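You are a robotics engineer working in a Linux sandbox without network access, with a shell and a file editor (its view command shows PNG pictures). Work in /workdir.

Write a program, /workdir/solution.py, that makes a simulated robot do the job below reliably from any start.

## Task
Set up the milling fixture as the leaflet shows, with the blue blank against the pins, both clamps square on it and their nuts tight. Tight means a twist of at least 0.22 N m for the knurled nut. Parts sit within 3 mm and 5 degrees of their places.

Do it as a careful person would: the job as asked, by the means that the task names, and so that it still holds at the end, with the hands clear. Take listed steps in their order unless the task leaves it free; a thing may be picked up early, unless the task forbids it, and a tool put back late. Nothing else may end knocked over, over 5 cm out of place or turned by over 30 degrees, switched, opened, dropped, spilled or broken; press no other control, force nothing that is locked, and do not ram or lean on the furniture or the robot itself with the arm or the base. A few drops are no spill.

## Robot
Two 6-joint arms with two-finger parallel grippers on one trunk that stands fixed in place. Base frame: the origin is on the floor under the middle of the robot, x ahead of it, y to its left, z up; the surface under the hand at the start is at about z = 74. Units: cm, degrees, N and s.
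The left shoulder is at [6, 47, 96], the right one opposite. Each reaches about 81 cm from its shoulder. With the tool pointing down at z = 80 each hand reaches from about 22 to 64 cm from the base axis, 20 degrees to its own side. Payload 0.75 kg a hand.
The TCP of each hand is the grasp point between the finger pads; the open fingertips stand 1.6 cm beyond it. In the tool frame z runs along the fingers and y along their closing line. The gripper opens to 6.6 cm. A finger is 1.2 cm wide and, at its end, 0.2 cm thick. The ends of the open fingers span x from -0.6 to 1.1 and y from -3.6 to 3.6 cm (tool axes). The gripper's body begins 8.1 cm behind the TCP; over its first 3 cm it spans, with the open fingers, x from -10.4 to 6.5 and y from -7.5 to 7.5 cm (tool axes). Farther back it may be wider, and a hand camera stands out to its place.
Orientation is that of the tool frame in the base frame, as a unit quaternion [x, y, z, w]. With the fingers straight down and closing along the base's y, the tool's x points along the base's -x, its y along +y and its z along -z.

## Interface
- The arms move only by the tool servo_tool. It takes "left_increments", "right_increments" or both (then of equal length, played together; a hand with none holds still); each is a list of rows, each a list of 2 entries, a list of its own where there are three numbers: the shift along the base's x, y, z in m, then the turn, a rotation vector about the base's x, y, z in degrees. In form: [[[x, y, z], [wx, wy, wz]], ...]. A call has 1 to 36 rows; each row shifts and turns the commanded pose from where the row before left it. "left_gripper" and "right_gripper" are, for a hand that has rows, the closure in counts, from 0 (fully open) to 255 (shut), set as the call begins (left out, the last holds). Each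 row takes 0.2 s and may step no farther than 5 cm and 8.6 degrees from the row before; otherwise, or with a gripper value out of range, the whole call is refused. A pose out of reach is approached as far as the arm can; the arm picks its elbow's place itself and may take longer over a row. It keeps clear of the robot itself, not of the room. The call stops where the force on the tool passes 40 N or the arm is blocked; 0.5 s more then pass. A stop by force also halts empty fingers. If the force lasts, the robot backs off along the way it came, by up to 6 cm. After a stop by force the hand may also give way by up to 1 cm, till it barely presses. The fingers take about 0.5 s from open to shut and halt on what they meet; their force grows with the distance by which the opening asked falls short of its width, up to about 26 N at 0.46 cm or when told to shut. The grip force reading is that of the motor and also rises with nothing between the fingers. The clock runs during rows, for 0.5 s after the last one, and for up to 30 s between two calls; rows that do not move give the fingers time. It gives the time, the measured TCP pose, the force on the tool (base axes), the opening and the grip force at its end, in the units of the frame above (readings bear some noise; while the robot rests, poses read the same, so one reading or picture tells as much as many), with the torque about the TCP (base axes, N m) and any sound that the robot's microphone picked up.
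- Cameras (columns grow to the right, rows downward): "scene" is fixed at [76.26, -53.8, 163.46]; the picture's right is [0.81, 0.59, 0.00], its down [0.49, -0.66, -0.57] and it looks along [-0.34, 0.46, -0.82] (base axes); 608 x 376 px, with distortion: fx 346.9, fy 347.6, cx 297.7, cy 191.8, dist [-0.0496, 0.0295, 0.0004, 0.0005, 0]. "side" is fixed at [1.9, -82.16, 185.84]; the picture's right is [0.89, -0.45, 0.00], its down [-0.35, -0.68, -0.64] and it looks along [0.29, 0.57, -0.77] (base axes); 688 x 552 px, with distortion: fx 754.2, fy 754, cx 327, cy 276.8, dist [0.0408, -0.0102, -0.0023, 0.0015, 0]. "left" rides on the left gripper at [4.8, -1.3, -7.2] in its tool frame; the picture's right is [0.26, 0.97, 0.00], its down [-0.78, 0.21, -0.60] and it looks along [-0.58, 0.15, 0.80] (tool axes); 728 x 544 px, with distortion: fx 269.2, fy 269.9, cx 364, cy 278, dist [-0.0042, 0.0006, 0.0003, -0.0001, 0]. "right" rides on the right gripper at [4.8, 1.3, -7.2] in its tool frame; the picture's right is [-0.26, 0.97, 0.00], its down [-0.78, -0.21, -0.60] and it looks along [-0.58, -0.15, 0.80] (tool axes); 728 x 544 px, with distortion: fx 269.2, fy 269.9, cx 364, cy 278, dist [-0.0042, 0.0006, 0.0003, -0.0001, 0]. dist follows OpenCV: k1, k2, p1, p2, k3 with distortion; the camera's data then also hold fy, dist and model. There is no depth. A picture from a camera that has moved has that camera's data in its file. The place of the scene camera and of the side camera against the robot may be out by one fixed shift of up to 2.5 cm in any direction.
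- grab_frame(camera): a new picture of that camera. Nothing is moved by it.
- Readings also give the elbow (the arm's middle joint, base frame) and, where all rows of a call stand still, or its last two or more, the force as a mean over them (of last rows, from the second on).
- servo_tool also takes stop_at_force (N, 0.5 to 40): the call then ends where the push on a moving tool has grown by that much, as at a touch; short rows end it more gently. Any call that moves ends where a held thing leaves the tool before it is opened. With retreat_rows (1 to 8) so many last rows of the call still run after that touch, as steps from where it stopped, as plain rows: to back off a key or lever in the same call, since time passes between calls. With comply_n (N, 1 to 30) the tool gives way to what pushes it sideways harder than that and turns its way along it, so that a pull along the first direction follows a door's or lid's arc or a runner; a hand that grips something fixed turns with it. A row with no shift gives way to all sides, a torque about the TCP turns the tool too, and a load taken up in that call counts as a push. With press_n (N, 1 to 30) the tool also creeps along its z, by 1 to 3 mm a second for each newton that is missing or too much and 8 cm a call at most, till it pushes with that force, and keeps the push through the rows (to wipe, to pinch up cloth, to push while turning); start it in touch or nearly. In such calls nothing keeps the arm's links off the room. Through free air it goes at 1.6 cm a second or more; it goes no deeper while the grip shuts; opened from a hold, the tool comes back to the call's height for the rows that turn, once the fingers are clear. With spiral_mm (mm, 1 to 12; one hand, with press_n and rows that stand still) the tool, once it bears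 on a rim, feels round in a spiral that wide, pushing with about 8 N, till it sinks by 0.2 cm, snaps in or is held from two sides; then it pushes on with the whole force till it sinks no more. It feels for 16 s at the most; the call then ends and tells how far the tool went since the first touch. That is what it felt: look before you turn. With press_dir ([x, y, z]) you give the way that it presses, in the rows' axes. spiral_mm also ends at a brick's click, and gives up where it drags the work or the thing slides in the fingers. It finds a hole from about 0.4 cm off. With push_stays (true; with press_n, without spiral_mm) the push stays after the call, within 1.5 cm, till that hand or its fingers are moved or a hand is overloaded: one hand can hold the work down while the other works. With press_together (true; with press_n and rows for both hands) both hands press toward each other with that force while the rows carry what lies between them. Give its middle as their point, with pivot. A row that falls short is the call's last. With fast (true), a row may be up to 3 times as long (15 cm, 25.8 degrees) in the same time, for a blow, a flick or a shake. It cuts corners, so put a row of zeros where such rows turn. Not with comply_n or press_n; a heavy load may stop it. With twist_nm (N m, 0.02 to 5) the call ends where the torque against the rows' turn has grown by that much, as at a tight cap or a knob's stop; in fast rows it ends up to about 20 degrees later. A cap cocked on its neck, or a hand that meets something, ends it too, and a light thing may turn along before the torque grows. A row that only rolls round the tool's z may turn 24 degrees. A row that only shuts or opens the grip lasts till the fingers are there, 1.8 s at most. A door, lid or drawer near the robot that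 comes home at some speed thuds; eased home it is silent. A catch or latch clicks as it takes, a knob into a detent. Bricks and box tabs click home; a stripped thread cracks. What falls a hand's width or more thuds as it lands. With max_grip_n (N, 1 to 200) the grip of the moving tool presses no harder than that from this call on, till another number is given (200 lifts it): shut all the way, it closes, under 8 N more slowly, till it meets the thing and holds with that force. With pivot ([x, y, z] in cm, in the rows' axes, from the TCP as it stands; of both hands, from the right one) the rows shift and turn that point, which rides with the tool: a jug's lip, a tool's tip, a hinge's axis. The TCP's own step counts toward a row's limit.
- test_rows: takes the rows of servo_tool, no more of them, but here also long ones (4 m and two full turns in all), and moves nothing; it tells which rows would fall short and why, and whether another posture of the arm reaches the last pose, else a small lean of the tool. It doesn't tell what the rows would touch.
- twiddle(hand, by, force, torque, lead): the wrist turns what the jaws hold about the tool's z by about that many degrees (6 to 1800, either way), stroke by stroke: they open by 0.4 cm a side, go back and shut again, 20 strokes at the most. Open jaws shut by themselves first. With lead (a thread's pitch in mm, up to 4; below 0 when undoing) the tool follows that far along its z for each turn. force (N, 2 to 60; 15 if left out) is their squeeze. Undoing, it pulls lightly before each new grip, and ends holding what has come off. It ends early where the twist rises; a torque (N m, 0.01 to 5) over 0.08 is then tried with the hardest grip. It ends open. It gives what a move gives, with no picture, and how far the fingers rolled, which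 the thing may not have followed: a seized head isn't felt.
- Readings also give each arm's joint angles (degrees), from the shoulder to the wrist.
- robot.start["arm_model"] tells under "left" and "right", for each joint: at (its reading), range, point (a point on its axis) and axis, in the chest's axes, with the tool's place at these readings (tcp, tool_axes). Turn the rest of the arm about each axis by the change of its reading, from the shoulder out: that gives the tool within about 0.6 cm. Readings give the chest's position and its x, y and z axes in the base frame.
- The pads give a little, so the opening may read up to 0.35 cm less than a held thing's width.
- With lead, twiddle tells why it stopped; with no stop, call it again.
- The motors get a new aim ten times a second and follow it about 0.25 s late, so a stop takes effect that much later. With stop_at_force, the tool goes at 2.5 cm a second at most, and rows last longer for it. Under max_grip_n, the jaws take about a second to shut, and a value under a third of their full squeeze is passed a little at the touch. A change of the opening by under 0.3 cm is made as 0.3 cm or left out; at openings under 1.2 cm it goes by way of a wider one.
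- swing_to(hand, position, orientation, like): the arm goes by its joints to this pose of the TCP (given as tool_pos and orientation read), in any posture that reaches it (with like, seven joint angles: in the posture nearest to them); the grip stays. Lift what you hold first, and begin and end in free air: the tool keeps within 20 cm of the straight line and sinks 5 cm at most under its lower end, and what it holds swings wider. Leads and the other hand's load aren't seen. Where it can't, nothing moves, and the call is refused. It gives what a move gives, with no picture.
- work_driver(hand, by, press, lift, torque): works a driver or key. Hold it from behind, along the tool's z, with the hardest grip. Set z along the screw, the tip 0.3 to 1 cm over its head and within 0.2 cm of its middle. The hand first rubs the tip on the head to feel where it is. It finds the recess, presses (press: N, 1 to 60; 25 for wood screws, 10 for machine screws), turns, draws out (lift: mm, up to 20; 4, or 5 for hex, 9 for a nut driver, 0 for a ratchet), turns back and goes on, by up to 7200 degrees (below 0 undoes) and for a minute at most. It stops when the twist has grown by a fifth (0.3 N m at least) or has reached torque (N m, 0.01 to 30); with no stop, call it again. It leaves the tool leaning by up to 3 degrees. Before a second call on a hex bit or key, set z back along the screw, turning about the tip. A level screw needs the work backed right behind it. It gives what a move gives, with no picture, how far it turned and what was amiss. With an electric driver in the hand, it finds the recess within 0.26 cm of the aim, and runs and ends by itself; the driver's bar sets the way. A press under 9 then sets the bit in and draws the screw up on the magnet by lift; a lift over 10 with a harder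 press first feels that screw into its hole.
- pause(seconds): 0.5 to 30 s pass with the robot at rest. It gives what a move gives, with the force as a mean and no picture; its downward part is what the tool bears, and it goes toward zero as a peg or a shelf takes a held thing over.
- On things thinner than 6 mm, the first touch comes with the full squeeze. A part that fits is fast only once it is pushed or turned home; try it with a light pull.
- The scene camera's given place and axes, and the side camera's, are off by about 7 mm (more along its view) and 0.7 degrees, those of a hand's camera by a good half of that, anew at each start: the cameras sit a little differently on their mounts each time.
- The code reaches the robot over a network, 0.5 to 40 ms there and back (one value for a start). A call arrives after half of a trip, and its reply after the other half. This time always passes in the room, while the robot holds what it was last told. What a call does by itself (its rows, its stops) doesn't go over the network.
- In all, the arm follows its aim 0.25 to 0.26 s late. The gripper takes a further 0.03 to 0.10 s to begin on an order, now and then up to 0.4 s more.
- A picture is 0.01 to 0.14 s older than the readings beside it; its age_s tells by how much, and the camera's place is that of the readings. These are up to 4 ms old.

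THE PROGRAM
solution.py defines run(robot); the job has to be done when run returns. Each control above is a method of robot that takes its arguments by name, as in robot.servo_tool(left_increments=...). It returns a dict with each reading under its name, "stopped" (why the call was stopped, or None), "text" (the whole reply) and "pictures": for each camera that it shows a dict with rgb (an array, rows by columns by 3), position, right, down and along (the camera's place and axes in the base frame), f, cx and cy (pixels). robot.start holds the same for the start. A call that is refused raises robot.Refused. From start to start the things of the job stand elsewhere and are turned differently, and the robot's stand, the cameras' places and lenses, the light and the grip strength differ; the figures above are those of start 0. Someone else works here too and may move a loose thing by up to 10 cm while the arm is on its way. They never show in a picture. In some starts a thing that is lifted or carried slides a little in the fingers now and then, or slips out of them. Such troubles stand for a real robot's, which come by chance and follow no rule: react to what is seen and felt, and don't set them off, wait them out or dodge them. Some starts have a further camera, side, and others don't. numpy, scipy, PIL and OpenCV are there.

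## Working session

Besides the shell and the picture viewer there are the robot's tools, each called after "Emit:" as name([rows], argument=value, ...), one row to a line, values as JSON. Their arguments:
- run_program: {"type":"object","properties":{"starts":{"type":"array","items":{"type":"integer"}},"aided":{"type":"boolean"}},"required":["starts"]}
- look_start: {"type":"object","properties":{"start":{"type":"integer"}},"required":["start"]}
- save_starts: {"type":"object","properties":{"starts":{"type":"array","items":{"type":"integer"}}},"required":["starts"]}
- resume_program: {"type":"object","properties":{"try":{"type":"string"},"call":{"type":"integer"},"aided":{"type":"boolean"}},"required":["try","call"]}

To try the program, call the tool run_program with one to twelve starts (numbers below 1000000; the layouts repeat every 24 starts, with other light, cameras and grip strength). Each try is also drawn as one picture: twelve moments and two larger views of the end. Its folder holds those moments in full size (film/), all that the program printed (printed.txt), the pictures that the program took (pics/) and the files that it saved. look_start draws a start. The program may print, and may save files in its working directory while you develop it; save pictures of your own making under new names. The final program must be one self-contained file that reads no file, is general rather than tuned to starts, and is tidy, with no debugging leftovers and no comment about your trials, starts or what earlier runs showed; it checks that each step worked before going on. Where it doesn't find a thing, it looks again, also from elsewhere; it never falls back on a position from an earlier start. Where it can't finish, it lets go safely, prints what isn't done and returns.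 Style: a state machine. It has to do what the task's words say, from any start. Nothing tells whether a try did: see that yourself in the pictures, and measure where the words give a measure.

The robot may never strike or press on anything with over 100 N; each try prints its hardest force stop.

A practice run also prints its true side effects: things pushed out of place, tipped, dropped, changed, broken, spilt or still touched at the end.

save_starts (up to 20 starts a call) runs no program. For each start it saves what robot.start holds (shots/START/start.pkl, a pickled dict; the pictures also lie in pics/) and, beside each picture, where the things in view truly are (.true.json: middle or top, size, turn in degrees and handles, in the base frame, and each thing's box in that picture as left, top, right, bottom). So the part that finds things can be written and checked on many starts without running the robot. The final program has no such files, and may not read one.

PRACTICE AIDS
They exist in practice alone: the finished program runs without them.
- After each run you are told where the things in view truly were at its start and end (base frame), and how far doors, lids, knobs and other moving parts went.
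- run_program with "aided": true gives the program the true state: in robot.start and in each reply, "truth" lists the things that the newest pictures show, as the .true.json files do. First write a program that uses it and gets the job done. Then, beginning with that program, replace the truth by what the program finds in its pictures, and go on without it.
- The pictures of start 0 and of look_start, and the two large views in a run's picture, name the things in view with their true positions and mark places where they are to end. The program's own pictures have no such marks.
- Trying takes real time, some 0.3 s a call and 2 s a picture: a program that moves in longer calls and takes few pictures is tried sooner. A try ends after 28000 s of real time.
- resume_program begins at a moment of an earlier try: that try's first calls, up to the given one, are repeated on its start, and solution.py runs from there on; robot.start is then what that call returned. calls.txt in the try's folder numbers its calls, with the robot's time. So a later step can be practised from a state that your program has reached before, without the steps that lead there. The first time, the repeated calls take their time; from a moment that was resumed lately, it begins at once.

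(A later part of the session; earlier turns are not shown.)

```bash
cd /workdir && cat src/40_world.py src/42_find.py src/45_scout.py
```

```text
# ---------------------------------------------------------------- the world as known

PEGS = ("button", "pin", "post")
HEIGHTS = {"button": 2.6, "pin": 3.6, "post": 3.8, "blank": 1.2, "clamp": 1.2, "washer": 0.4, "nut": 1.7}
WIDTHS = {"button": 1.4, "pin": 1.4, "post": 1.4, "blank": 3.8, "clamp": 2.4, "washer": 2.2, "nut": 3.0}
MASSES = {"blank": 0.5, "clamp": 0.17, "nut": 0.07}
PERIODS = {"blank": np.pi, "clamp": 2 * np.pi}
STUD_HEIGHT = 4.9


@dataclass(eq=False)
class Thing:
    kind: str
    pose: np.ndarray

    @property
    def shape(self):
        return SHAPES[self.kind]

    @property
    def middle(self):
        return carry(self.pose, self.shape.middle)


def overlap(one, other):
    """Whether two things would take up the same room; a shank in a hole or a ring on a stud does not count."""
    def within(a, b):
        corners = a.shape.corners[a.shape.corners[:, 2] > (SHANK - 0.1 if a.kind in PEGS else -9)]
        core = carry(a.pose, corners.mean(axis=0) + 0.6 * (corners - corners.mean(axis=0)))
        return (b.shape.distance(carry(inverse(b.pose), core)) < 0).any()

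    return "stud" not in (one.kind, other.kind) and (within(one, other) or within(other, one))


@dataclass(eq=False)
class Place:
    """Where a part is to rest; so far above that it meets the rim of a hole or stud, and so far it is let go."""
    pose: np.ndarray
    entry: float = 0.0
    release: float = 0.0


def sits(part, place):
    """Whether a part rests in a place, well within what the job allows."""
    off = inverse(place.pose) @ part.pose
    turn = wrap(np.arctan2(off[1, 0], off[0, 0]), PERIODS[part.kind]) if part.kind in PERIODS else 0
    return np.linalg.norm(off[:2, 3]) < 0.22 and abs(off[2, 3]) < 0.22 and abs(turn) < 3 * DEG


def in_hole(plate, hole):
    return Place(plate @ frame(HOLES[hole] - SHANK * UP), SHANK, 0.35)


def leaflet_steps(plate):
    """The kinds of part in the leaflet's order, each with its place."""
    steps = [(kind, in_hole(plate, hole))
             for kind, holes in zip(PEGS, (BUTTON_HOLES, PIN_HOLES, POST_HOLES)) for hole in holes]
    steps.append(("blank", Place(plate @ frame([-2.4, -0.2, 1.2]))))
    for kind, height, release in (("clamp", 2.4, 0.0), ("washer", 3.6, 0.5), ("nut", 4.0, 0.5)):
        steps += [(kind, Place(plate @ frame(HOLES[hole] + height * UP), STUD_HEIGHT - height, release))
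                  for hole in STUD_HOLES]
    return steps


class World:
    """The bench and the things on it."""

    def __init__(self, plate):
        self.plate, self.bench = plate, plate[2, 3] - PLATE_HEIGHT
        self.things = [Thing("plate", plate), *[Thing("stud", plate @ frame(HOLES[hole])) for hole in STUD_HOLES]]
        self.outline = None

    def margin(self, point):
        """How far within the bench's edge a point lies."""
        return cv2.pointPolygonTest(self.outline, (float(point[0]), float(point[1])), True)

    def occupied(self, thing):
        return any(overlap(thing, other) for other in self.things)

    def bodies(self, *left_out):
        return [(thing.shape, thing.pose) for thing in self.things if thing not in left_out]

    def of_kind(self, *kinds):
        return [thing for thing in self.things if thing.kind in kinds]


class Surroundings:
    """The bodies near one place, ready for many questions about clearance."""

    def __init__(self, bodies, place, reach=26):
        near = [(shape, pose) for shape, pose in bodies if shape.distance(carry(inverse(pose), place)) < reach]
        self.points = np.vstack([np.zeros((0, 3)), *[carry(pose, shape.skin) for shape, pose in near]])
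        self.large = [(shape, inverse(pose)) for shape, pose in near if shape.radius > 3]

    def gap(self, shape, pose):
        local = carry(inverse(pose), self.points)
        low, high = shape.corners.min(axis=0) - 2, shape.corners.max(axis=0) + 2
        local = local[np.all((local > low) & (local < high), axis=1)]
        corners = carry(pose, shape.corners)
        gaps = [other.distance(carry(back, corners)).min() for other, back in self.large]
        return min(2.0, shape.distance(local).min(initial=2.0), *gaps)

    def hand_gap(self, tool, opening):
        """The least gap of the fingers, or that of the palm less a margin."""
        return min(self.gap(PALM, tool) - 0.3, *[self.gap(*finger) for finger in fingers_at(tool, opening)])

# ---------------------------------------------------------------- finding things

WOOD, NOT_WOOD, STEEL, DARK, BRASS, BLUE = range(6)
COLOURS = {"leaflet": NOT_WOOD, "stand": BLUE, "board": BLUE, "blank": BLUE, "clamp": DARK, "nut": STEEL,
           "washer": STEEL, "post": BRASS, "button": DARK, "pin": STEEL}
COUNTS = {"leaflet": 1, "stand": 1, "board": 1, "blank": 1, "clamp": 2, "nut": 2, "washer": 2, "post": 2,
          "button": 3, "pin": 3}
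STAND_HOLES = box((-4.5, 0, 4.5), (-5, 0, 5), [2.2])
BOARD_SEATS = box((-3, 3), [0], [1.7])
LEAFLET_FOOT = Shape().solid(box((0, 4), (-21, 21), (0, 1)))
PER_CM = 3


def ramp(values, low, high):
    return np.clip((values - low) / (high - low), 0, 1)


def wood_colour(views, bench):
    """The bench's colour as one camera sees it."""
    grid = level_grid([52, 0, bench], 22, 52, 0.5).reshape(-1, 3)
    return np.median(np.vstack([view.sample(view.rgb, grid[in_sight(view, grid, [])], 0) for view in views]), axis=0)


def colour_classes(view):
    """Per class of colour, how well each pixel fits it."""
    if view.colours is None:
        tone = np.log((cv2.GaussianBlur(view.rgb.astype(np.float32), (0, 0), 0.7) + 8) / np.float32(view.arm.wood + 8))
        light, cold = tone.mean(axis=2), tone[..., 2] - tone[..., 0]
        blue, brass = ramp(cold, 0.35, 0.55), ramp(cold, -0.2, -0.4)
        dark = np.maximum(ramp(light, -0.35, -0.65) * ramp(cold, 0.04, 0.12), ramp(light, -0.9, -1.15))
        dark *= 1 - blue - brass
        steel = ramp(cold, 0.05, 0.14) * (1 - blue) * ramp(light, -0.75, -0.45)
        other = np.minimum(blue + brass + dark + steel, 1)
        view.colours = [np.uint8(255 * fit) for fit in (1 - other, other, steel, dark, brass, blue)]
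    return view.colours


def uncovered(view, bodies):
    """A mask of the pixels that show neither the fingers nor the given bodies."""
    mask = np.full(view.rgb.shape[:2], 255, np.uint8)
    for shape, pose in [*view.fingers, *bodies]:
        points = carry(pose, np.vstack([shape.corners, shape.points]))
        points = points[unit(points - view.eye) @ view.pose[:3, 2] > 0.2]
        if len(points) > 2:
            cv2.fillConvexPoly(mask, cv2.convexHull(np.int32(view.project(points))), 0)
    return cv2.erode(mask, np.ones((5, 5), np.uint8))


def colour_at(views, masks, points, colour):
    """How well points fit a class of colour, over the pictures that show them; the nearer ones count more."""
    total, weights = np.zeros((2,) + points.shape[:-1], np.float32)
    for view, mask in zip(views, masks):
        seen = sample(np.dstack([colour_classes(view)[colour], mask]), view.project(points), 0) / np.float32(255)
        weight = seen[..., 1] * (30 ** 2 / ((points - view.eye) ** 2).sum(axis=-1)) ** 2
        total += weight * seen[..., 0]
        weights += weight
    return total / (weights + 0.003), weights / (weights + 0.003)


def rests(kind):
    """The ways a thing lies on a level: its pose there, the height at which it shows best, its distinct turns."""
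    shape = SHAPES[kind]
    if kind == "leaflet":
        return [(np.eye(4), 0.2, np.arange(-21, 22, 3) * DEG)]
    period = {"stand": 180, "board": 180, "blank": 180, "clamp": 360}.get(kind, 0)
    turns = np.arange(0, period + 1e-6, 6 if period == 180 else 12)[:-1 if period else None] * DEG
    ways = [(frame(-shape.middle * [1, 1, 0]), {"board": 0.8, "stand": 2.2, "clamp": 0.8}.get(kind) or HEIGHTS[kind], turns)]
    if kind in PEGS:
        lying = frame([0, 0, HEAD_RADIUS], rot_y(np.pi / 2)) @ frame(-shape.middle)
        ways.append((lying, 1.0, np.arange(0, 360, 15) * DEG))
    return ways


def stencil(shape, pose, height):
    """Weights that add up to one within a shape's section, and to minus one in a band round it."""
    half = (np.ceil((np.abs(carry(pose, shape.corners)[:, :2]).max() + 2) * PER_CM) + 0.5) / PER_CM
    grid = level_grid([0.5 / PER_CM, 0.5 / PER_CM, height - 0.1], half - 1e-6, half - 1e-6, PER_CM)
    local = carry(inverse(pose), grid)
    gap = shape.distance(local)
    inside, band = gap < -0.05, (gap > 0.3) & (gap < 1.0 + 0.02 * shape.radius)
    if shape is LEAFLET_FOOT:
        band &= local[..., 0] < 2
    return np.float32(inside / inside.sum()), np.float32(band / band.sum())


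def best_views(views, thing, bodies, count=4):
    """The pictures that show most of a thing from nearest."""
    spots = carry(thing.pose, thing.shape.points[::len(thing.shape.points) // 8])
    worth = [in_sight(view, spots, bodies).mean() / np.linalg.norm(view.eye - thing.middle) for view in views]
    return [views[i] for i in np.argsort(worth)[::-1][:count] if worth[i] > 0]


def is_upright(pose):
    return pose[2, 2] > 0.9


def fit_resting(thing, views, bodies, shift, turn, rise=0.3):
    """Fit a thing that rests on a level, within so much of where it is thought to be; gives the support."""
    if is_upright(thing.pose) and thing.kind in (*PEGS, "washer", "nut"):
        turn = 0.0
    pose = search(thing.shape, thing.pose, views, level_freedoms(shift, turn, rise), bodies)
    pose = search(thing.shape, pose, views, level_freedoms(shift, turn, rise) / 3, bodies)
    thing.pose, support = refine(thing.shape, pose, views, level_freedoms(0.4, min(turn, 0.1), rise), bodies)
    return support


def guesses_on_bench(world, views, masks, kind, centre, half):
    """Poses on the bench at which the colours suggest a thing, each with a score."""
    shape, guesses = LEAFLET_FOOT if kind == "leaflet" else SHAPES[kind], []
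    for rest, height, turns in rests(kind):
        grid = level_grid([*centre[:2], world.bench + height], *half, PER_CM)
        fit, known = colour_at(views, masks, grid, COLOURS[kind])
        scores = []
        for turn in turns:
            inside, band = stencil(shape, frame(rotation=rot_z(turn)) @ rest, height)
            within, seen, beside = (cv2.filter2D(image, -1, weights, borderType=cv2.BORDER_CONSTANT)
                                    for image, weights in ((fit, inside), (known, inside), (fit, band)))
            scores.append(within / np.maximum(seen, 0.6) - beside)
        best = np.max(scores, axis=0)
        peaks = (best == cv2.dilate(best, np.ones((7, 7)))) & (best > 0.25)
        peaks = zip(best[peaks], turns[np.argmax(scores, axis=0)[peaks]], grid[peaks] - height * UP)
        peaks = sorted([peak for peak in peaks if world.margin(peak[2]) > 0.3], key=lambda peak: -peak[0])
        for score, turn, spot in peaks[:3 + 2 * COUNTS[kind]]:
            ends = (0, np.pi) if kind == "clamp" or not is_upright(rest) else (0,)
            guesses += [(score, frame(spot, rot_z(turn + end)) @ rest) for end in ends]
    return guesses


def guesses_in_seats(world, views, kind):
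    """The holes and seats at which the colours suggest a thing, each with a score."""
    if kind in PEGS:
        seats = [carry(stand.pose, STAND_HOLES) for stand in world.of_kind("stand")]
        seats = np.vstack([*seats, carry(world.plate, np.delete(HOLES, STUD_HOLES, axis=0))]) - SHANK * UP
    elif kind == "washer" and world.of_kind("board"):
        seats = carry(world.of_kind("board")[0].pose, BOARD_SEATS)
    else:
        return []
    tops = seats[:, None] + circle(0.4 if kind in PEGS else 0.8, HEIGHTS[kind], 6)
    fit = colour_at(views, [uncovered(view, []) for view in views], tops, COLOURS[kind])[0].mean(axis=1)
    return [(0.7 * score, frame(seat)) for score, seat in zip(fit, seats) if score > 0.6]


def find(world, views, kind, centre, half):
    """Things of a kind in a region that the world does not know yet, the surest first."""
    bodies = world.bodies()
    masks = [uncovered(view, bodies) for view in views]
    tried = [(guess, 0.5 if SHAPES[kind].radius < 3 else 0.9) for guess in guesses_on_bench(world, views, masks, kind, centre, half)]
    tried += [(guess, 0.15) for guess in guesses_in_seats(world, views, kind)]
    rated = []
    for (score, pose), shift in tried:
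        thing = Thing(kind, pose)
        if np.all(np.abs(pose[:3, 3] - centre)[:2] < half) and not world.occupied(thing):
            nearest = best_views(views, thing, bodies)
            if kind == "leaflet":
                fit_resting(thing, nearest, bodies, 3.0, 0.06)
            support = fit_resting(thing, nearest, bodies, shift, min(0.2, 0.8 / thing.shape.radius))
            if support > 0.2 and support + 0.4 * score > (0.57 if COLOURS[kind] in (STEEL, NOT_WOOD) else 0.66):
                rated.append((support + 0.4 * score, thing))
    found = []
    for _, thing in sorted(rated, key=lambda pair: -pair[0]):
        if not any(overlap(thing, other) for other in found):
            found.append(thing)
    return found


def bench_outline(world, views):
    """The corners of the wood round the plate."""
    grid = level_grid([55, 0, world.bench], 40, 62, 1)
    wood, known = colour_at(views, [uncovered(view, []) for view in views], grid, WOOD)
    near_plate = np.all(np.abs(carry(inverse(world.plate), grid))[..., :2] < PLATE_HALF + 6, axis=-1)
    solid = cv2.morphologyEx(np.uint8((wood > 0.6) & (known > 0.5)), cv2.MORPH_OPEN, np.ones((3, 3)))
    labels = cv2.connectedComponents(solid, connectivity=4)[1]
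    ours = np.isin(labels, labels[near_plate & (labels > 0)])
    return cv2.convexHull(np.float32(grid[ours][:, :2]))

# ---------------------------------------------------------------- looking round

BENCH = 74.0
# Place, heading and lean of the left hand; the right one mirrors them.
PARKED = ((28, 46, 97), 0, 0)
LOOKOUTS = (((38, 10, 94), -35, 6), ((30, 8, 94), -50, 0), ((29, 27, 95), -15, 0), ((44, 27, 95), -25, 15),
            ((46, 46, 95), 0, 15), PARKED)
PLATE_VIEWS = ((0, 0), (55, 5), (35, 30), (0, 40), (-35, 30), (-55, 5), (0, -20))


def posted(arm, post):
    (x, y, z), heading, lean = post
    side = np.sign(arm.shoulder[1])
    return tool_frame([x, side * y, z], side * heading * DEG, lean * DEG)


def view_pose(arm, target, distance, heading, lean, lowest):
    """A pose in reach, near the wished one, from which the camera sees a point clear of the fingers; or None."""
    sight = np.array([-np.sin(20 * DEG), 0, np.cos(20 * DEG)])
    changes = itertools.product(range(-30, 41, 5), range(0, 22, 2))
    for tilt, back in sorted(changes, key=lambda change: abs(change[0]) / 5 + change[1] / 2):
        tool = tool_frame((0, 0, 0), heading, lean + tilt * DEG)
        tool = shifted(tool, target - carry(tool, arm.mount[:3, 3] + (distance + back) * sight))
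        if tool[2, 3] > lowest and arm.solve(tool, -4 * DEG) is not None:
            return tool
    return None


def calibrate(arm, survey):
    """Look at the plate from many sides; gives the pictures."""
    views = []
    for post in LOOKOUTS:
        arm.swing(posted(arm, post))
        views.append(arm.look())
        if survey.add(views[-1]):
            break
    else:
        raise Trouble(f"the {arm.side} hand's camera does not find the plate")
    survey.solve()
    for heading, lean in PLATE_VIEWS:
        centre = survey.plate[:3, 3]
        tool = view_pose(arm, centre, 20, arm.bearing(centre) + heading * DEG, lean * DEG, BENCH + 12)
        if tool is not None:
            arm.swing(tool)
            views.append(arm.look())
            if survey.add(views[-1]):
                survey.solve()
    return views


def scan(arm, posts):
    views = []
    for post in posts:
        arm.swing(posted(arm, post))
        views.append(arm.look())
    return views
```

```bash
cd /workdir && cat src/50_plan.py src/55_handle.py src/57_screw.py
```

```text
# ---------------------------------------------------------------- planning

@dataclass(eq=False)
class Hold:
    """A way to hold a part: its pose in the tool's frame."""
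    pose: np.ndarray
    cost: float


@dataclass
class Carry:
    """One arm's way with a part: the tool's pose where it takes it and where it leaves it."""
    cost: float
    arm: Arm
    hold: Hold
    pick: np.ndarray
    opening: float
    place: Place
    drop: np.ndarray
    leaving: float


def holding(point, heading, lean, depth):
    """The part's pose in a tool that pinches a point of it, with the fingers' lowest corner so far below that."""
    corner = np.array([0.38 + 0.55 * np.sign(lean) * min(1, abs(lean) / (10 * DEG)), 0, 1.6])
    down = np.array([np.sin(lean), 0, np.cos(lean)])
    pinch = np.array([0.38, 0, corner[2] - (depth - (corner[0] - 0.38) * down[0]) / down[2]])
    return frame(pinch) @ inverse(tool_frame(point, heading, lean))


@functools.cache
def holds_of(kind):
    holds = []
    for degrees in (0, 10, 18, 25, 30, 35, 40, 45, 50, -10, -18, -25, -30, -35, -40, -45, -50):
        lean = degrees * DEG
        cost = 0.6 * (degrees / 40) ** 2 + 0.008 * max(0, abs(degrees) - 40) ** 2 + 0.8 * (degrees < 0)
        if kind == "blank":
            holds += [Hold(holding([0, y, 0.8], np.pi / 2, lean, 0.6), cost + 2 * abs(y)) for y in (0, -1, 1)]
        elif kind == "clamp":
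            holds += [Hold(holding([x, 0, 0.8], heading, lean, 0.6), cost + 0.6 * abs(x - 1.4))
                      for x in (1.4, 0, 3) for heading in (0, np.pi)]
        elif kind == "washer":
            holds.append(Hold(holding([0, 0, 0.2], 0, lean, 0.45), cost))
            if abs(degrees) < 20:
                holds.append(Hold(holding([0, 0, 0.25], 0, lean, 0.24), cost + 2))
        elif kind == "nut":
            holds.append(Hold(holding([0, 0, 1.15], 0, lean, 0.7), cost))
        else:
            height = {"button": 2.1, "pin": 2.6, "post": 2.7}[kind]
            holds.append(Hold(holding([0, 0, height], 0, lean, 0.7), cost))
            if degrees % 10 == 0 or abs(degrees) == 45:
                lying = frame(rotation=rot_y(np.pi / 2))
                holds += [Hold(holding([height, 0, 0], heading, lean, 0.56) @ lying, cost + 1) for heading in (0, np.pi)]
    return holds


def turns_of(kind):
    """The turns about its own z under which a part is the same."""
    step = {"blank": 180, "clamp": 360}.get(kind, 15)
    return [frame(rotation=rot_z(angle)) for angle in np.arange(0, 360, step) * DEG]


def strain(arm, tool):
    """How awkward a pose is for an arm: 0 when easy, infinite when out of reach."""
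    q = arm.solve(tool)
    if q is None:
        return np.inf
    spare = np.minimum(q - JOINT_LOW, JOINT_HIGH - q) / DEG
    return float(2 * (np.maximum(1 - spare / [20, 10, 20, 30, 20, 25], 0) ** 2).sum() + 0.05 * q[5] ** 2)


def crowding(around, bench, tool, opening):
    """The cost of having the hand near other things as it comes down to a pose; infinite where it would touch."""
    fingers = np.vstack([carry(pose, shape.corners) for shape, pose in fingers_at(tool, opening)])
    if carry(tool, PALM.corners)[:, 2].min() < bench + 0.4 or fingers[:, 2].min() < bench - 0.05:
        return np.inf
    gap = around.hand_gap(tool, opening)
    if gap > 0.05:
        gap = min(gap, around.hand_gap(shifted(tool, 1.5 * UP), opening))
    return 5 * max(0, 1 - gap / 0.8) ** 2 if gap > 0.05 else np.inf


class Stance:
    """The best ways for the hands to have one part at one pose."""

    def __init__(self, world, part, pose, spares):
        self.kind, self.pose, self.spares, self.bench = part.kind, pose, spares, world.bench
        self.around = Surroundings(world.bodies(part), pose[:3, 3])
        self.found = {}

    def best(self, arm, hold):
        """The cost, the tool's pose and the fingers' opening."""
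        if (arm, hold) not in self.found:
            tools = [self.pose @ turn @ inverse(hold.pose) for turn in turns_of(self.kind)]
            tools = [tool for tool in tools if abs(tool[2, 1]) < 0.1 and tool[2, 2] < -0.62]
            best = (np.inf, None, None)
            for cost, tool in sorted(((strain(arm, tool), tool) for tool in tools), key=lambda pair: pair[0]):
                if cost < best[0] and arm.solve(shifted(tool, 4 * UP), 3 * DEG) is not None:
                    for spare, extra in self.spares:
                        opening = WIDTHS[self.kind] + 2 * spare
                        if cost + extra < best[0]:
                            total = cost + extra + crowding(self.around, self.bench, tool, opening)
                            best = min(best, (total, tool, opening), key=lambda way: way[0])
            self.found[arm, hold] = best
        return self.found[arm, hold]


TAKING, LEAVING = ((0.7, 0), (0.45, 0.6), (0.3, 1.5)), ((0.55, 0), (0.35, 0.3))
RELAY_COST = 4.0


def ranked(stance, arms):
    """Each arm and hold that is possible in a stance, the cheapest first."""
    ways = [(stance.best(arm, hold)[0] + hold.cost, arm, hold) for arm in arms for hold in holds_of(stance.kind)]
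    return sorted([way for way in ways if way[0] < np.inf], key=lambda way: way[0])


def cheapest(ways, stance):
    """The way that is best when it also has to serve in another stance."""
    best = (np.inf, None, None)
    for cost, arm, hold in ways:
        if cost < best[0]:
            best = min(best, (cost + stance.best(arm, hold)[0], arm, hold), key=lambda way: way[0])
    return best


def relay_places(world, part, arms):
    """Free places that suit both arms, each with the cost of leaving the part there."""
    places = []
    if part.kind in PEGS:
        places = [(0, in_hole(world.plate, hole)) for hole in np.flatnonzero((RINGS == "-") & (HOLES[:, 0] < -2))]
        places = [(cost, place) for cost, place in places if not world.occupied(Thing(part.kind, place.pose))
                  and np.linalg.norm(place.pose[:3, 3] - part.pose[:3, 3]) > 1]
        if is_upright(part.pose):
            return places
    rest = rests(part.kind)[-1][0]
    turns = np.arange(0, {"blank": 180, "washer": 1, "nut": 1}.get(part.kind, 360), 22.5) * DEG
    spots = list(level_grid([42, 0, world.bench], 18, 31, 0.4).reshape(-1, 3))
    spots.sort(key=lambda spot: max(np.linalg.norm(spot - arm.shoulder) for arm in arms))
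    used = []
    for spot in spots:
        if len(used) < 10 and world.margin(spot) > 4 and all(np.linalg.norm(spot - other) > 3 for other in used):
            around = Surroundings(world.bodies(part), spot, 12)
            poses = [frame(spot, rot_z(turn)) @ rest for turn in turns]
            poses = [pose for pose in poses if around.gap(part.shape, pose) > 1.5
                     and min(map(world.margin, carry(pose, part.shape.corners))) > 1.5]
            places += [(2 * (part.kind in PEGS), Place(pose)) for pose in poses]
            used += [spot] if poses else []
    return places


def plan_carry(world, arms, part, goal):
    """The next carry on the best way to the goal: straight there, or to a place where the part is taken anew."""
    start = Stance(world, part, part.pose, TAKING)
    end = Stance(world, part, shifted(goal.pose, goal.release * UP), LEAVING)
    firsts = ranked(start, arms)
    best, arm, hold = cheapest(firsts, end)
    choice = (arm, hold, goal, end)
    if firsts and best > RELAY_COST + firsts[0][0]:
        lasts = ranked(end, arms)[:12]
        for extra, place in relay_places(world, part, arms):
            middle = Stance(world, part, place.pose, TAKING)
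            cost, arm, hold = cheapest(firsts[:20], middle)
            cost += RELAY_COST + extra
            if cost < best:
                onward = cheapest(lasts, middle)[0]
                cost += onward if onward < np.inf else 30 if place.entry else 60
            if cost < best:
                best, choice = cost, (arm, hold, place, middle)
    if best == np.inf:
        return None
    arm, hold, place, stance = choice
    return Carry(best, arm, hold, *start.best(arm, hold)[1:], place, *stance.best(arm, hold)[1:])


@dataclass
class Shove:
    """A level stroke of the shut fingers, and where it should leave the part."""
    cost: float
    arm: Arm
    start: np.ndarray
    stroke: np.ndarray
    result: np.ndarray


def slid(part, point, stroke, spread):
    """The poses through which a flat part goes when a point of it is moved; spread is how wide it bears."""
    poses, count = [part.pose], int(np.linalg.norm(stroke) / 0.7) + 1
    for _ in range(count):
        middle = carry(poses[-1], part.shape.middle)
        across = np.cross(UP, carry(poses[-1], point) - middle)
        turn = across @ stroke / count / (spread ** 2 + across @ across)
        poses.append(moved(poses[-1], np.r_[stroke / count - turn * across, turn * UP], middle))
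    return poses


def shove_start(world, arm, part, contact, stroke, floor):
    """The cost and the tool's pose for shut fingers just behind a point of a part, clear for a stroke."""
    own, others = Surroundings([(part.shape, part.pose)], contact), Surroundings(world.bodies(part), contact)
    best = (np.inf, None)
    for lean, swivel in itertools.product((0, 15, 25, 35, 42), (0, 20, -20, 45, -45)):
        cost = (lean / 40) ** 2 + abs(swivel) / 90
        tool = tool_frame(contact, arm.bearing(contact) + swivel * DEG, lean * DEG)
        lowest = carry(tool, FINGERS[1].corners)[:4]
        tool = shifted(tool, np.r_[(contact - lowest.mean(axis=0))[:2], floor - lowest[:, 2].min()])
        if cost >= best[0] or arm.solve(tool) is None:
            continue
        backs = (back for back in np.arange(0.4, 4, 0.15) if own.hand_gap(shifted(tool, -back * unit(stroke)), 0) > 0.35)
        tool = shifted(tool, -next(backs, 9) * unit(stroke))
        for share in (0, 0.5, 1):
            pose = shifted(tool, share * stroke)
            cost += (strain(arm, pose) + crowding(others, world.bench, pose, 0)) / 3 if cost < best[0] else 0
        best = min(best, (cost, tool), key=lambda way: way[0])
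    return best


def plan_rake(world, arms, part):
    """A pull from behind that turns a far blank or clamp and draws it in, to where it can be picked up; or None."""
    arm = min(arms, key=lambda arm: np.linalg.norm(arm.shoulder - part.middle))
    sizes = np.ptp(part.shape.corners, axis=0)
    short, long = np.eye(3)[np.argsort(sizes[:2])]
    inward = unit((arm.shoulder - part.middle) * [1, 1, 0])
    short = short * -np.sign(inward @ part.pose[:3, :3] @ short)
    around = Surroundings(world.bodies(part), part.middle)
    best = None
    for along, slant, length in itertools.product((0.38, -0.38, 0.2, -0.2), (0, 0.5), (3, 5, 7)):
        point = part.shape.middle + sizes * (along * long + short / 2)
        stroke = length * unit(slant * inward - part.pose[:3, :3] @ short)
        ways = [slid(part, point, stroke, spread * part.shape.radius) for spread in (0.6, 1.0)]
        gap = min(around.gap(part.shape, pose) for poses in ways for pose in poses[1:])
        if gap < 0.3 or min(world.margin(carry(poses[-1], part.shape.middle)) for poses in ways) < 8:
            continue
        picks = [ranked(Stance(world, part, poses[-1], TAKING), [arm]) for poses in ways]
        cost = np.mean([pick[0][0] if pick else 20 - length for pick in picks]) + 0.1 * length + 2 * max(0, 1.3 - gap)
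        if best is None or cost < best.cost:
            stroke += 0.35 * unit(stroke)
            extra, start = shove_start(world, arm, part, carry(part.pose, point), stroke, world.bench + 0.3)
            if cost + extra < (np.inf if best is None else best.cost):
                best = Shove(cost + extra, arm, start, stroke, ways[1][-1])
    return best

# ---------------------------------------------------------------- handling

HOVER = 3.2
ROUTES = ((13.5, 0), (16, 0), (14, 6), (18, 6), (16, 13), (21, 13))


class Hand:
    """An arm at work in the world, and the part that it holds."""

    def __init__(self, arm, world):
        self.arm, self.world = arm, world
        self.part = self.grasp = None

    @property
    def held_pose(self):
        return self.arm.pose @ self.grasp

    def clearance(self, path):
        """The least gap between the hand, with what it holds, and everything else."""
        tools = [self.arm.pose_at(q) for q in path]
        around = Surroundings(self.world.bodies(self.part), tools[0][:3, 3], np.inf)
        gaps = [around.hand_gap(tool, self.arm.width) for tool in tools]
        if self.part:
            gaps += [around.gap(self.part.shape, tool @ self.grasp) for tool in tools]
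        return min(*gaps, *[tool[2, 3] - self.world.bench - 9 for tool in tools])

    def travel(self, goal, **options):
        """Go up, over everything and down to a pose."""
        arm, routes = self.arm, []
        arm.trim = np.zeros(3)
        for height, back in ROUTES:
            height += self.world.bench
            corners = [arm.raised(arm.pose, height), arm.raised(arm.pose, height, back),
                       arm.raised(goal, height, back), arm.raised(goal, height), goal]
            path, last, gap = [arm.q], arm.pose, 0
            for leg, corner in enumerate(corners):
                if leg in (2, 4) or np.abs(twist(last, corner)).max() > 0.3:
                    rows = arm.way(path[-1], corner, 4.0 if leg == 2 else 3.0, leg != 2)
                    gap = self.clearance(rows) if leg == 2 else gap
                    path, last = path + rows, corner
            routes.append((gap, path[1:]))
            if gap > 1.6:
                break
        arm.follow(max(routes, key=lambda route: route[0])[1], **options)

    def lift(self, height):
        arm = self.arm
        arm.line(arm.raised(arm.pose, arm.pose[2, 3] + height), free=False)

    def park(self):
        parked = posted(self.arm, PARKED)
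        if np.linalg.norm(self.arm.pose[:3, 3] - parked[:3, 3]) > 3:
            self.travel(parked)

    def look(self, target):
        """A picture; where it shows the plate, the arm's place is corrected by it near a target point."""
        view = self.arm.look()
        if np.linalg.norm(target - self.world.plate[:3, 3]) < 14:
            found = sight_plate(view, self.world.plate, view.pose, 7, (0.15, 0.3 * DEG))
            if found is not None:
                self.arm.trim = self.arm.trim + carry(found[0] @ inverse(view.pose), target) - target
        return self.arm.place(view)

    def take(self, part, tool):
        """Go down round a part and grip it."""
        arm = self.arm
        arm.line(tool, 1.0)
        arm.settle(tool, 0.13)
        arm.grip(0)
        self.part, self.grasp = part, inverse(arm.pose) @ part.pose
        self.grasp[1, 3] -= carry(self.grasp, part.shape.middle)[1]
        if not self.holds():
            raise Trouble(f"the fingers missed the {part.kind}")
        arm.load = MASSES.get(part.kind, 0.02)

    def holds(self):
        return self.part is not None and -0.45 < self.arm.width - WIDTHS[self.part.kind] < 0.25

    def let_go(self, opening):
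        self.arm.grip(opening)
        self.part, self.arm.load = None, 0.0

    def measure_grasp(self, view):
        """See how the part sits between the fingers."""
        if not self.holds():
            raise Trouble(f"the {self.part.kind} has left the fingers")
        shape, bodies = self.part.shape, self.world.bodies(self.part)
        axes, pinch = np.kron(np.eye(2), view.tool[:3, :3].T), carry(view.tool, FINGERTIP)
        sliding = axes[[0, 2, 4]] * np.array([0.4, 0.4, 9 * DEG])[:, None]
        seating = axes * np.array([0.3, 0.06, 0.3, 1 * DEG, 5 * DEG, 1 * DEG])[:, None]
        fits = []
        for spans in ((1, 0.4), (3, 1, 0.4)):
            pose = view.tool @ self.grasp
            for span in spans:
                pose = search(shape, pose, [view], sliding * span, bodies, pinch)
            fits.append(refine(shape, pose, [view], seating, bodies, pinch))
            if fits[0][1] > 0.42:
                break
        pose, support = max(fits, key=lambda fit: fit[1])
        if support < 0.2:
            raise Trouble(f"the {self.part.kind} is not seen between the fingers")
        self.grasp = inverse(view.tool) @ pose

    def tool_for(self, pose, like):
        """The tool's pose, near a given one, that brings the held part to a pose."""
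        now = inverse(pose) @ like @ self.grasp
        turn = np.arctan2(now[1, 0] - now[0, 1], now[0, 0] + now[1, 1])
        if self.part.kind in PERIODS:
            turn -= wrap(turn, PERIODS[self.part.kind])
        return pose @ frame(rotation=rot_z(turn)) @ inverse(self.grasp)

    def bring(self, pose, pace=0.8, free=False):
        self.arm.line(self.tool_for(pose, self.arm.pose), pace, free=free)

    def align(self, pose):
        """Look, and correct the held part's pose in free air."""
        self.measure_grasp(self.look(pose[:3, 3]))
        tool = self.tool_for(pose, self.arm.pose)
        if np.abs(twist(self.arm.pose, tool) / np.repeat([0.3, 2 * DEG], 3)).max() > 1:
            self.arm.line(tool, 0.8)
        self.arm.settle(tool, [0.07, 0.07, 0.25])

    def above(self, place):
        return self.held_pose[2, 3] - place.pose[2, 3]

    def enter(self, place):
        """Get the held part into its hole, or over its stud."""
        self.bring(shifted(place.pose, (place.entry - 0.55) * UP), 0.5)
        if self.above(place) > place.entry - 0.25:
            self.arm.press(5, spiral_mm=4)
        self.measure_grasp(self.look(place.pose[:3, 3]))
        off = np.linalg.norm((self.held_pose - place.pose)[:2, 3])
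        if self.above(place) > place.entry - 0.15 or off > 0.5:
            raise Trouble(f"the {self.part.kind} did not go in")

# ---------------------------------------------------------------- screwing

STROKE_STEP, TIGHT, NUT_OPENING = 7.5 * DEG, 0.4, 4.2


@dataclass
class Strokes:
    """How a hand turns a nut: the nut's pose in the tool, and the headings that it goes through, clockwise."""
    arm: Arm
    hold: np.ndarray
    headings: np.ndarray

    def tool(self, position, heading):
        return frame(position, rot_z(heading)) @ inverse(self.hold)

    def path(self, position, headings):
        return [self.arm.need(self.tool(position, heading)) for heading in headings]


def longest_strokes(world, arm, nut, place, hold):
    """The longest range of headings through which a hold on a nut can be turned, all the way down its stud."""
    seat = place.pose[:3, 3]
    around = Surroundings(world.bodies(nut), seat)
    strokes, runs, last = Strokes(arm, hold, None), [[]], None
    for heading in arm.bearing(seat) - np.arange(-20, 21) * STROKE_STEP:
        q = arm.solve(strokes.tool(seat + place.entry * UP, heading), -2 * DEG)
        fine = q is not None and around.hand_gap(strokes.tool(seat, heading), NUT_OPENING) > 0.3
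        if not fine or (last is not None and np.abs(q - last).max() > 22 * DEG):
            runs.append([])
        if fine:
            runs[-1].append(heading)
        last = q
    strokes.headings = np.array(max(runs, key=len))
    return strokes
```

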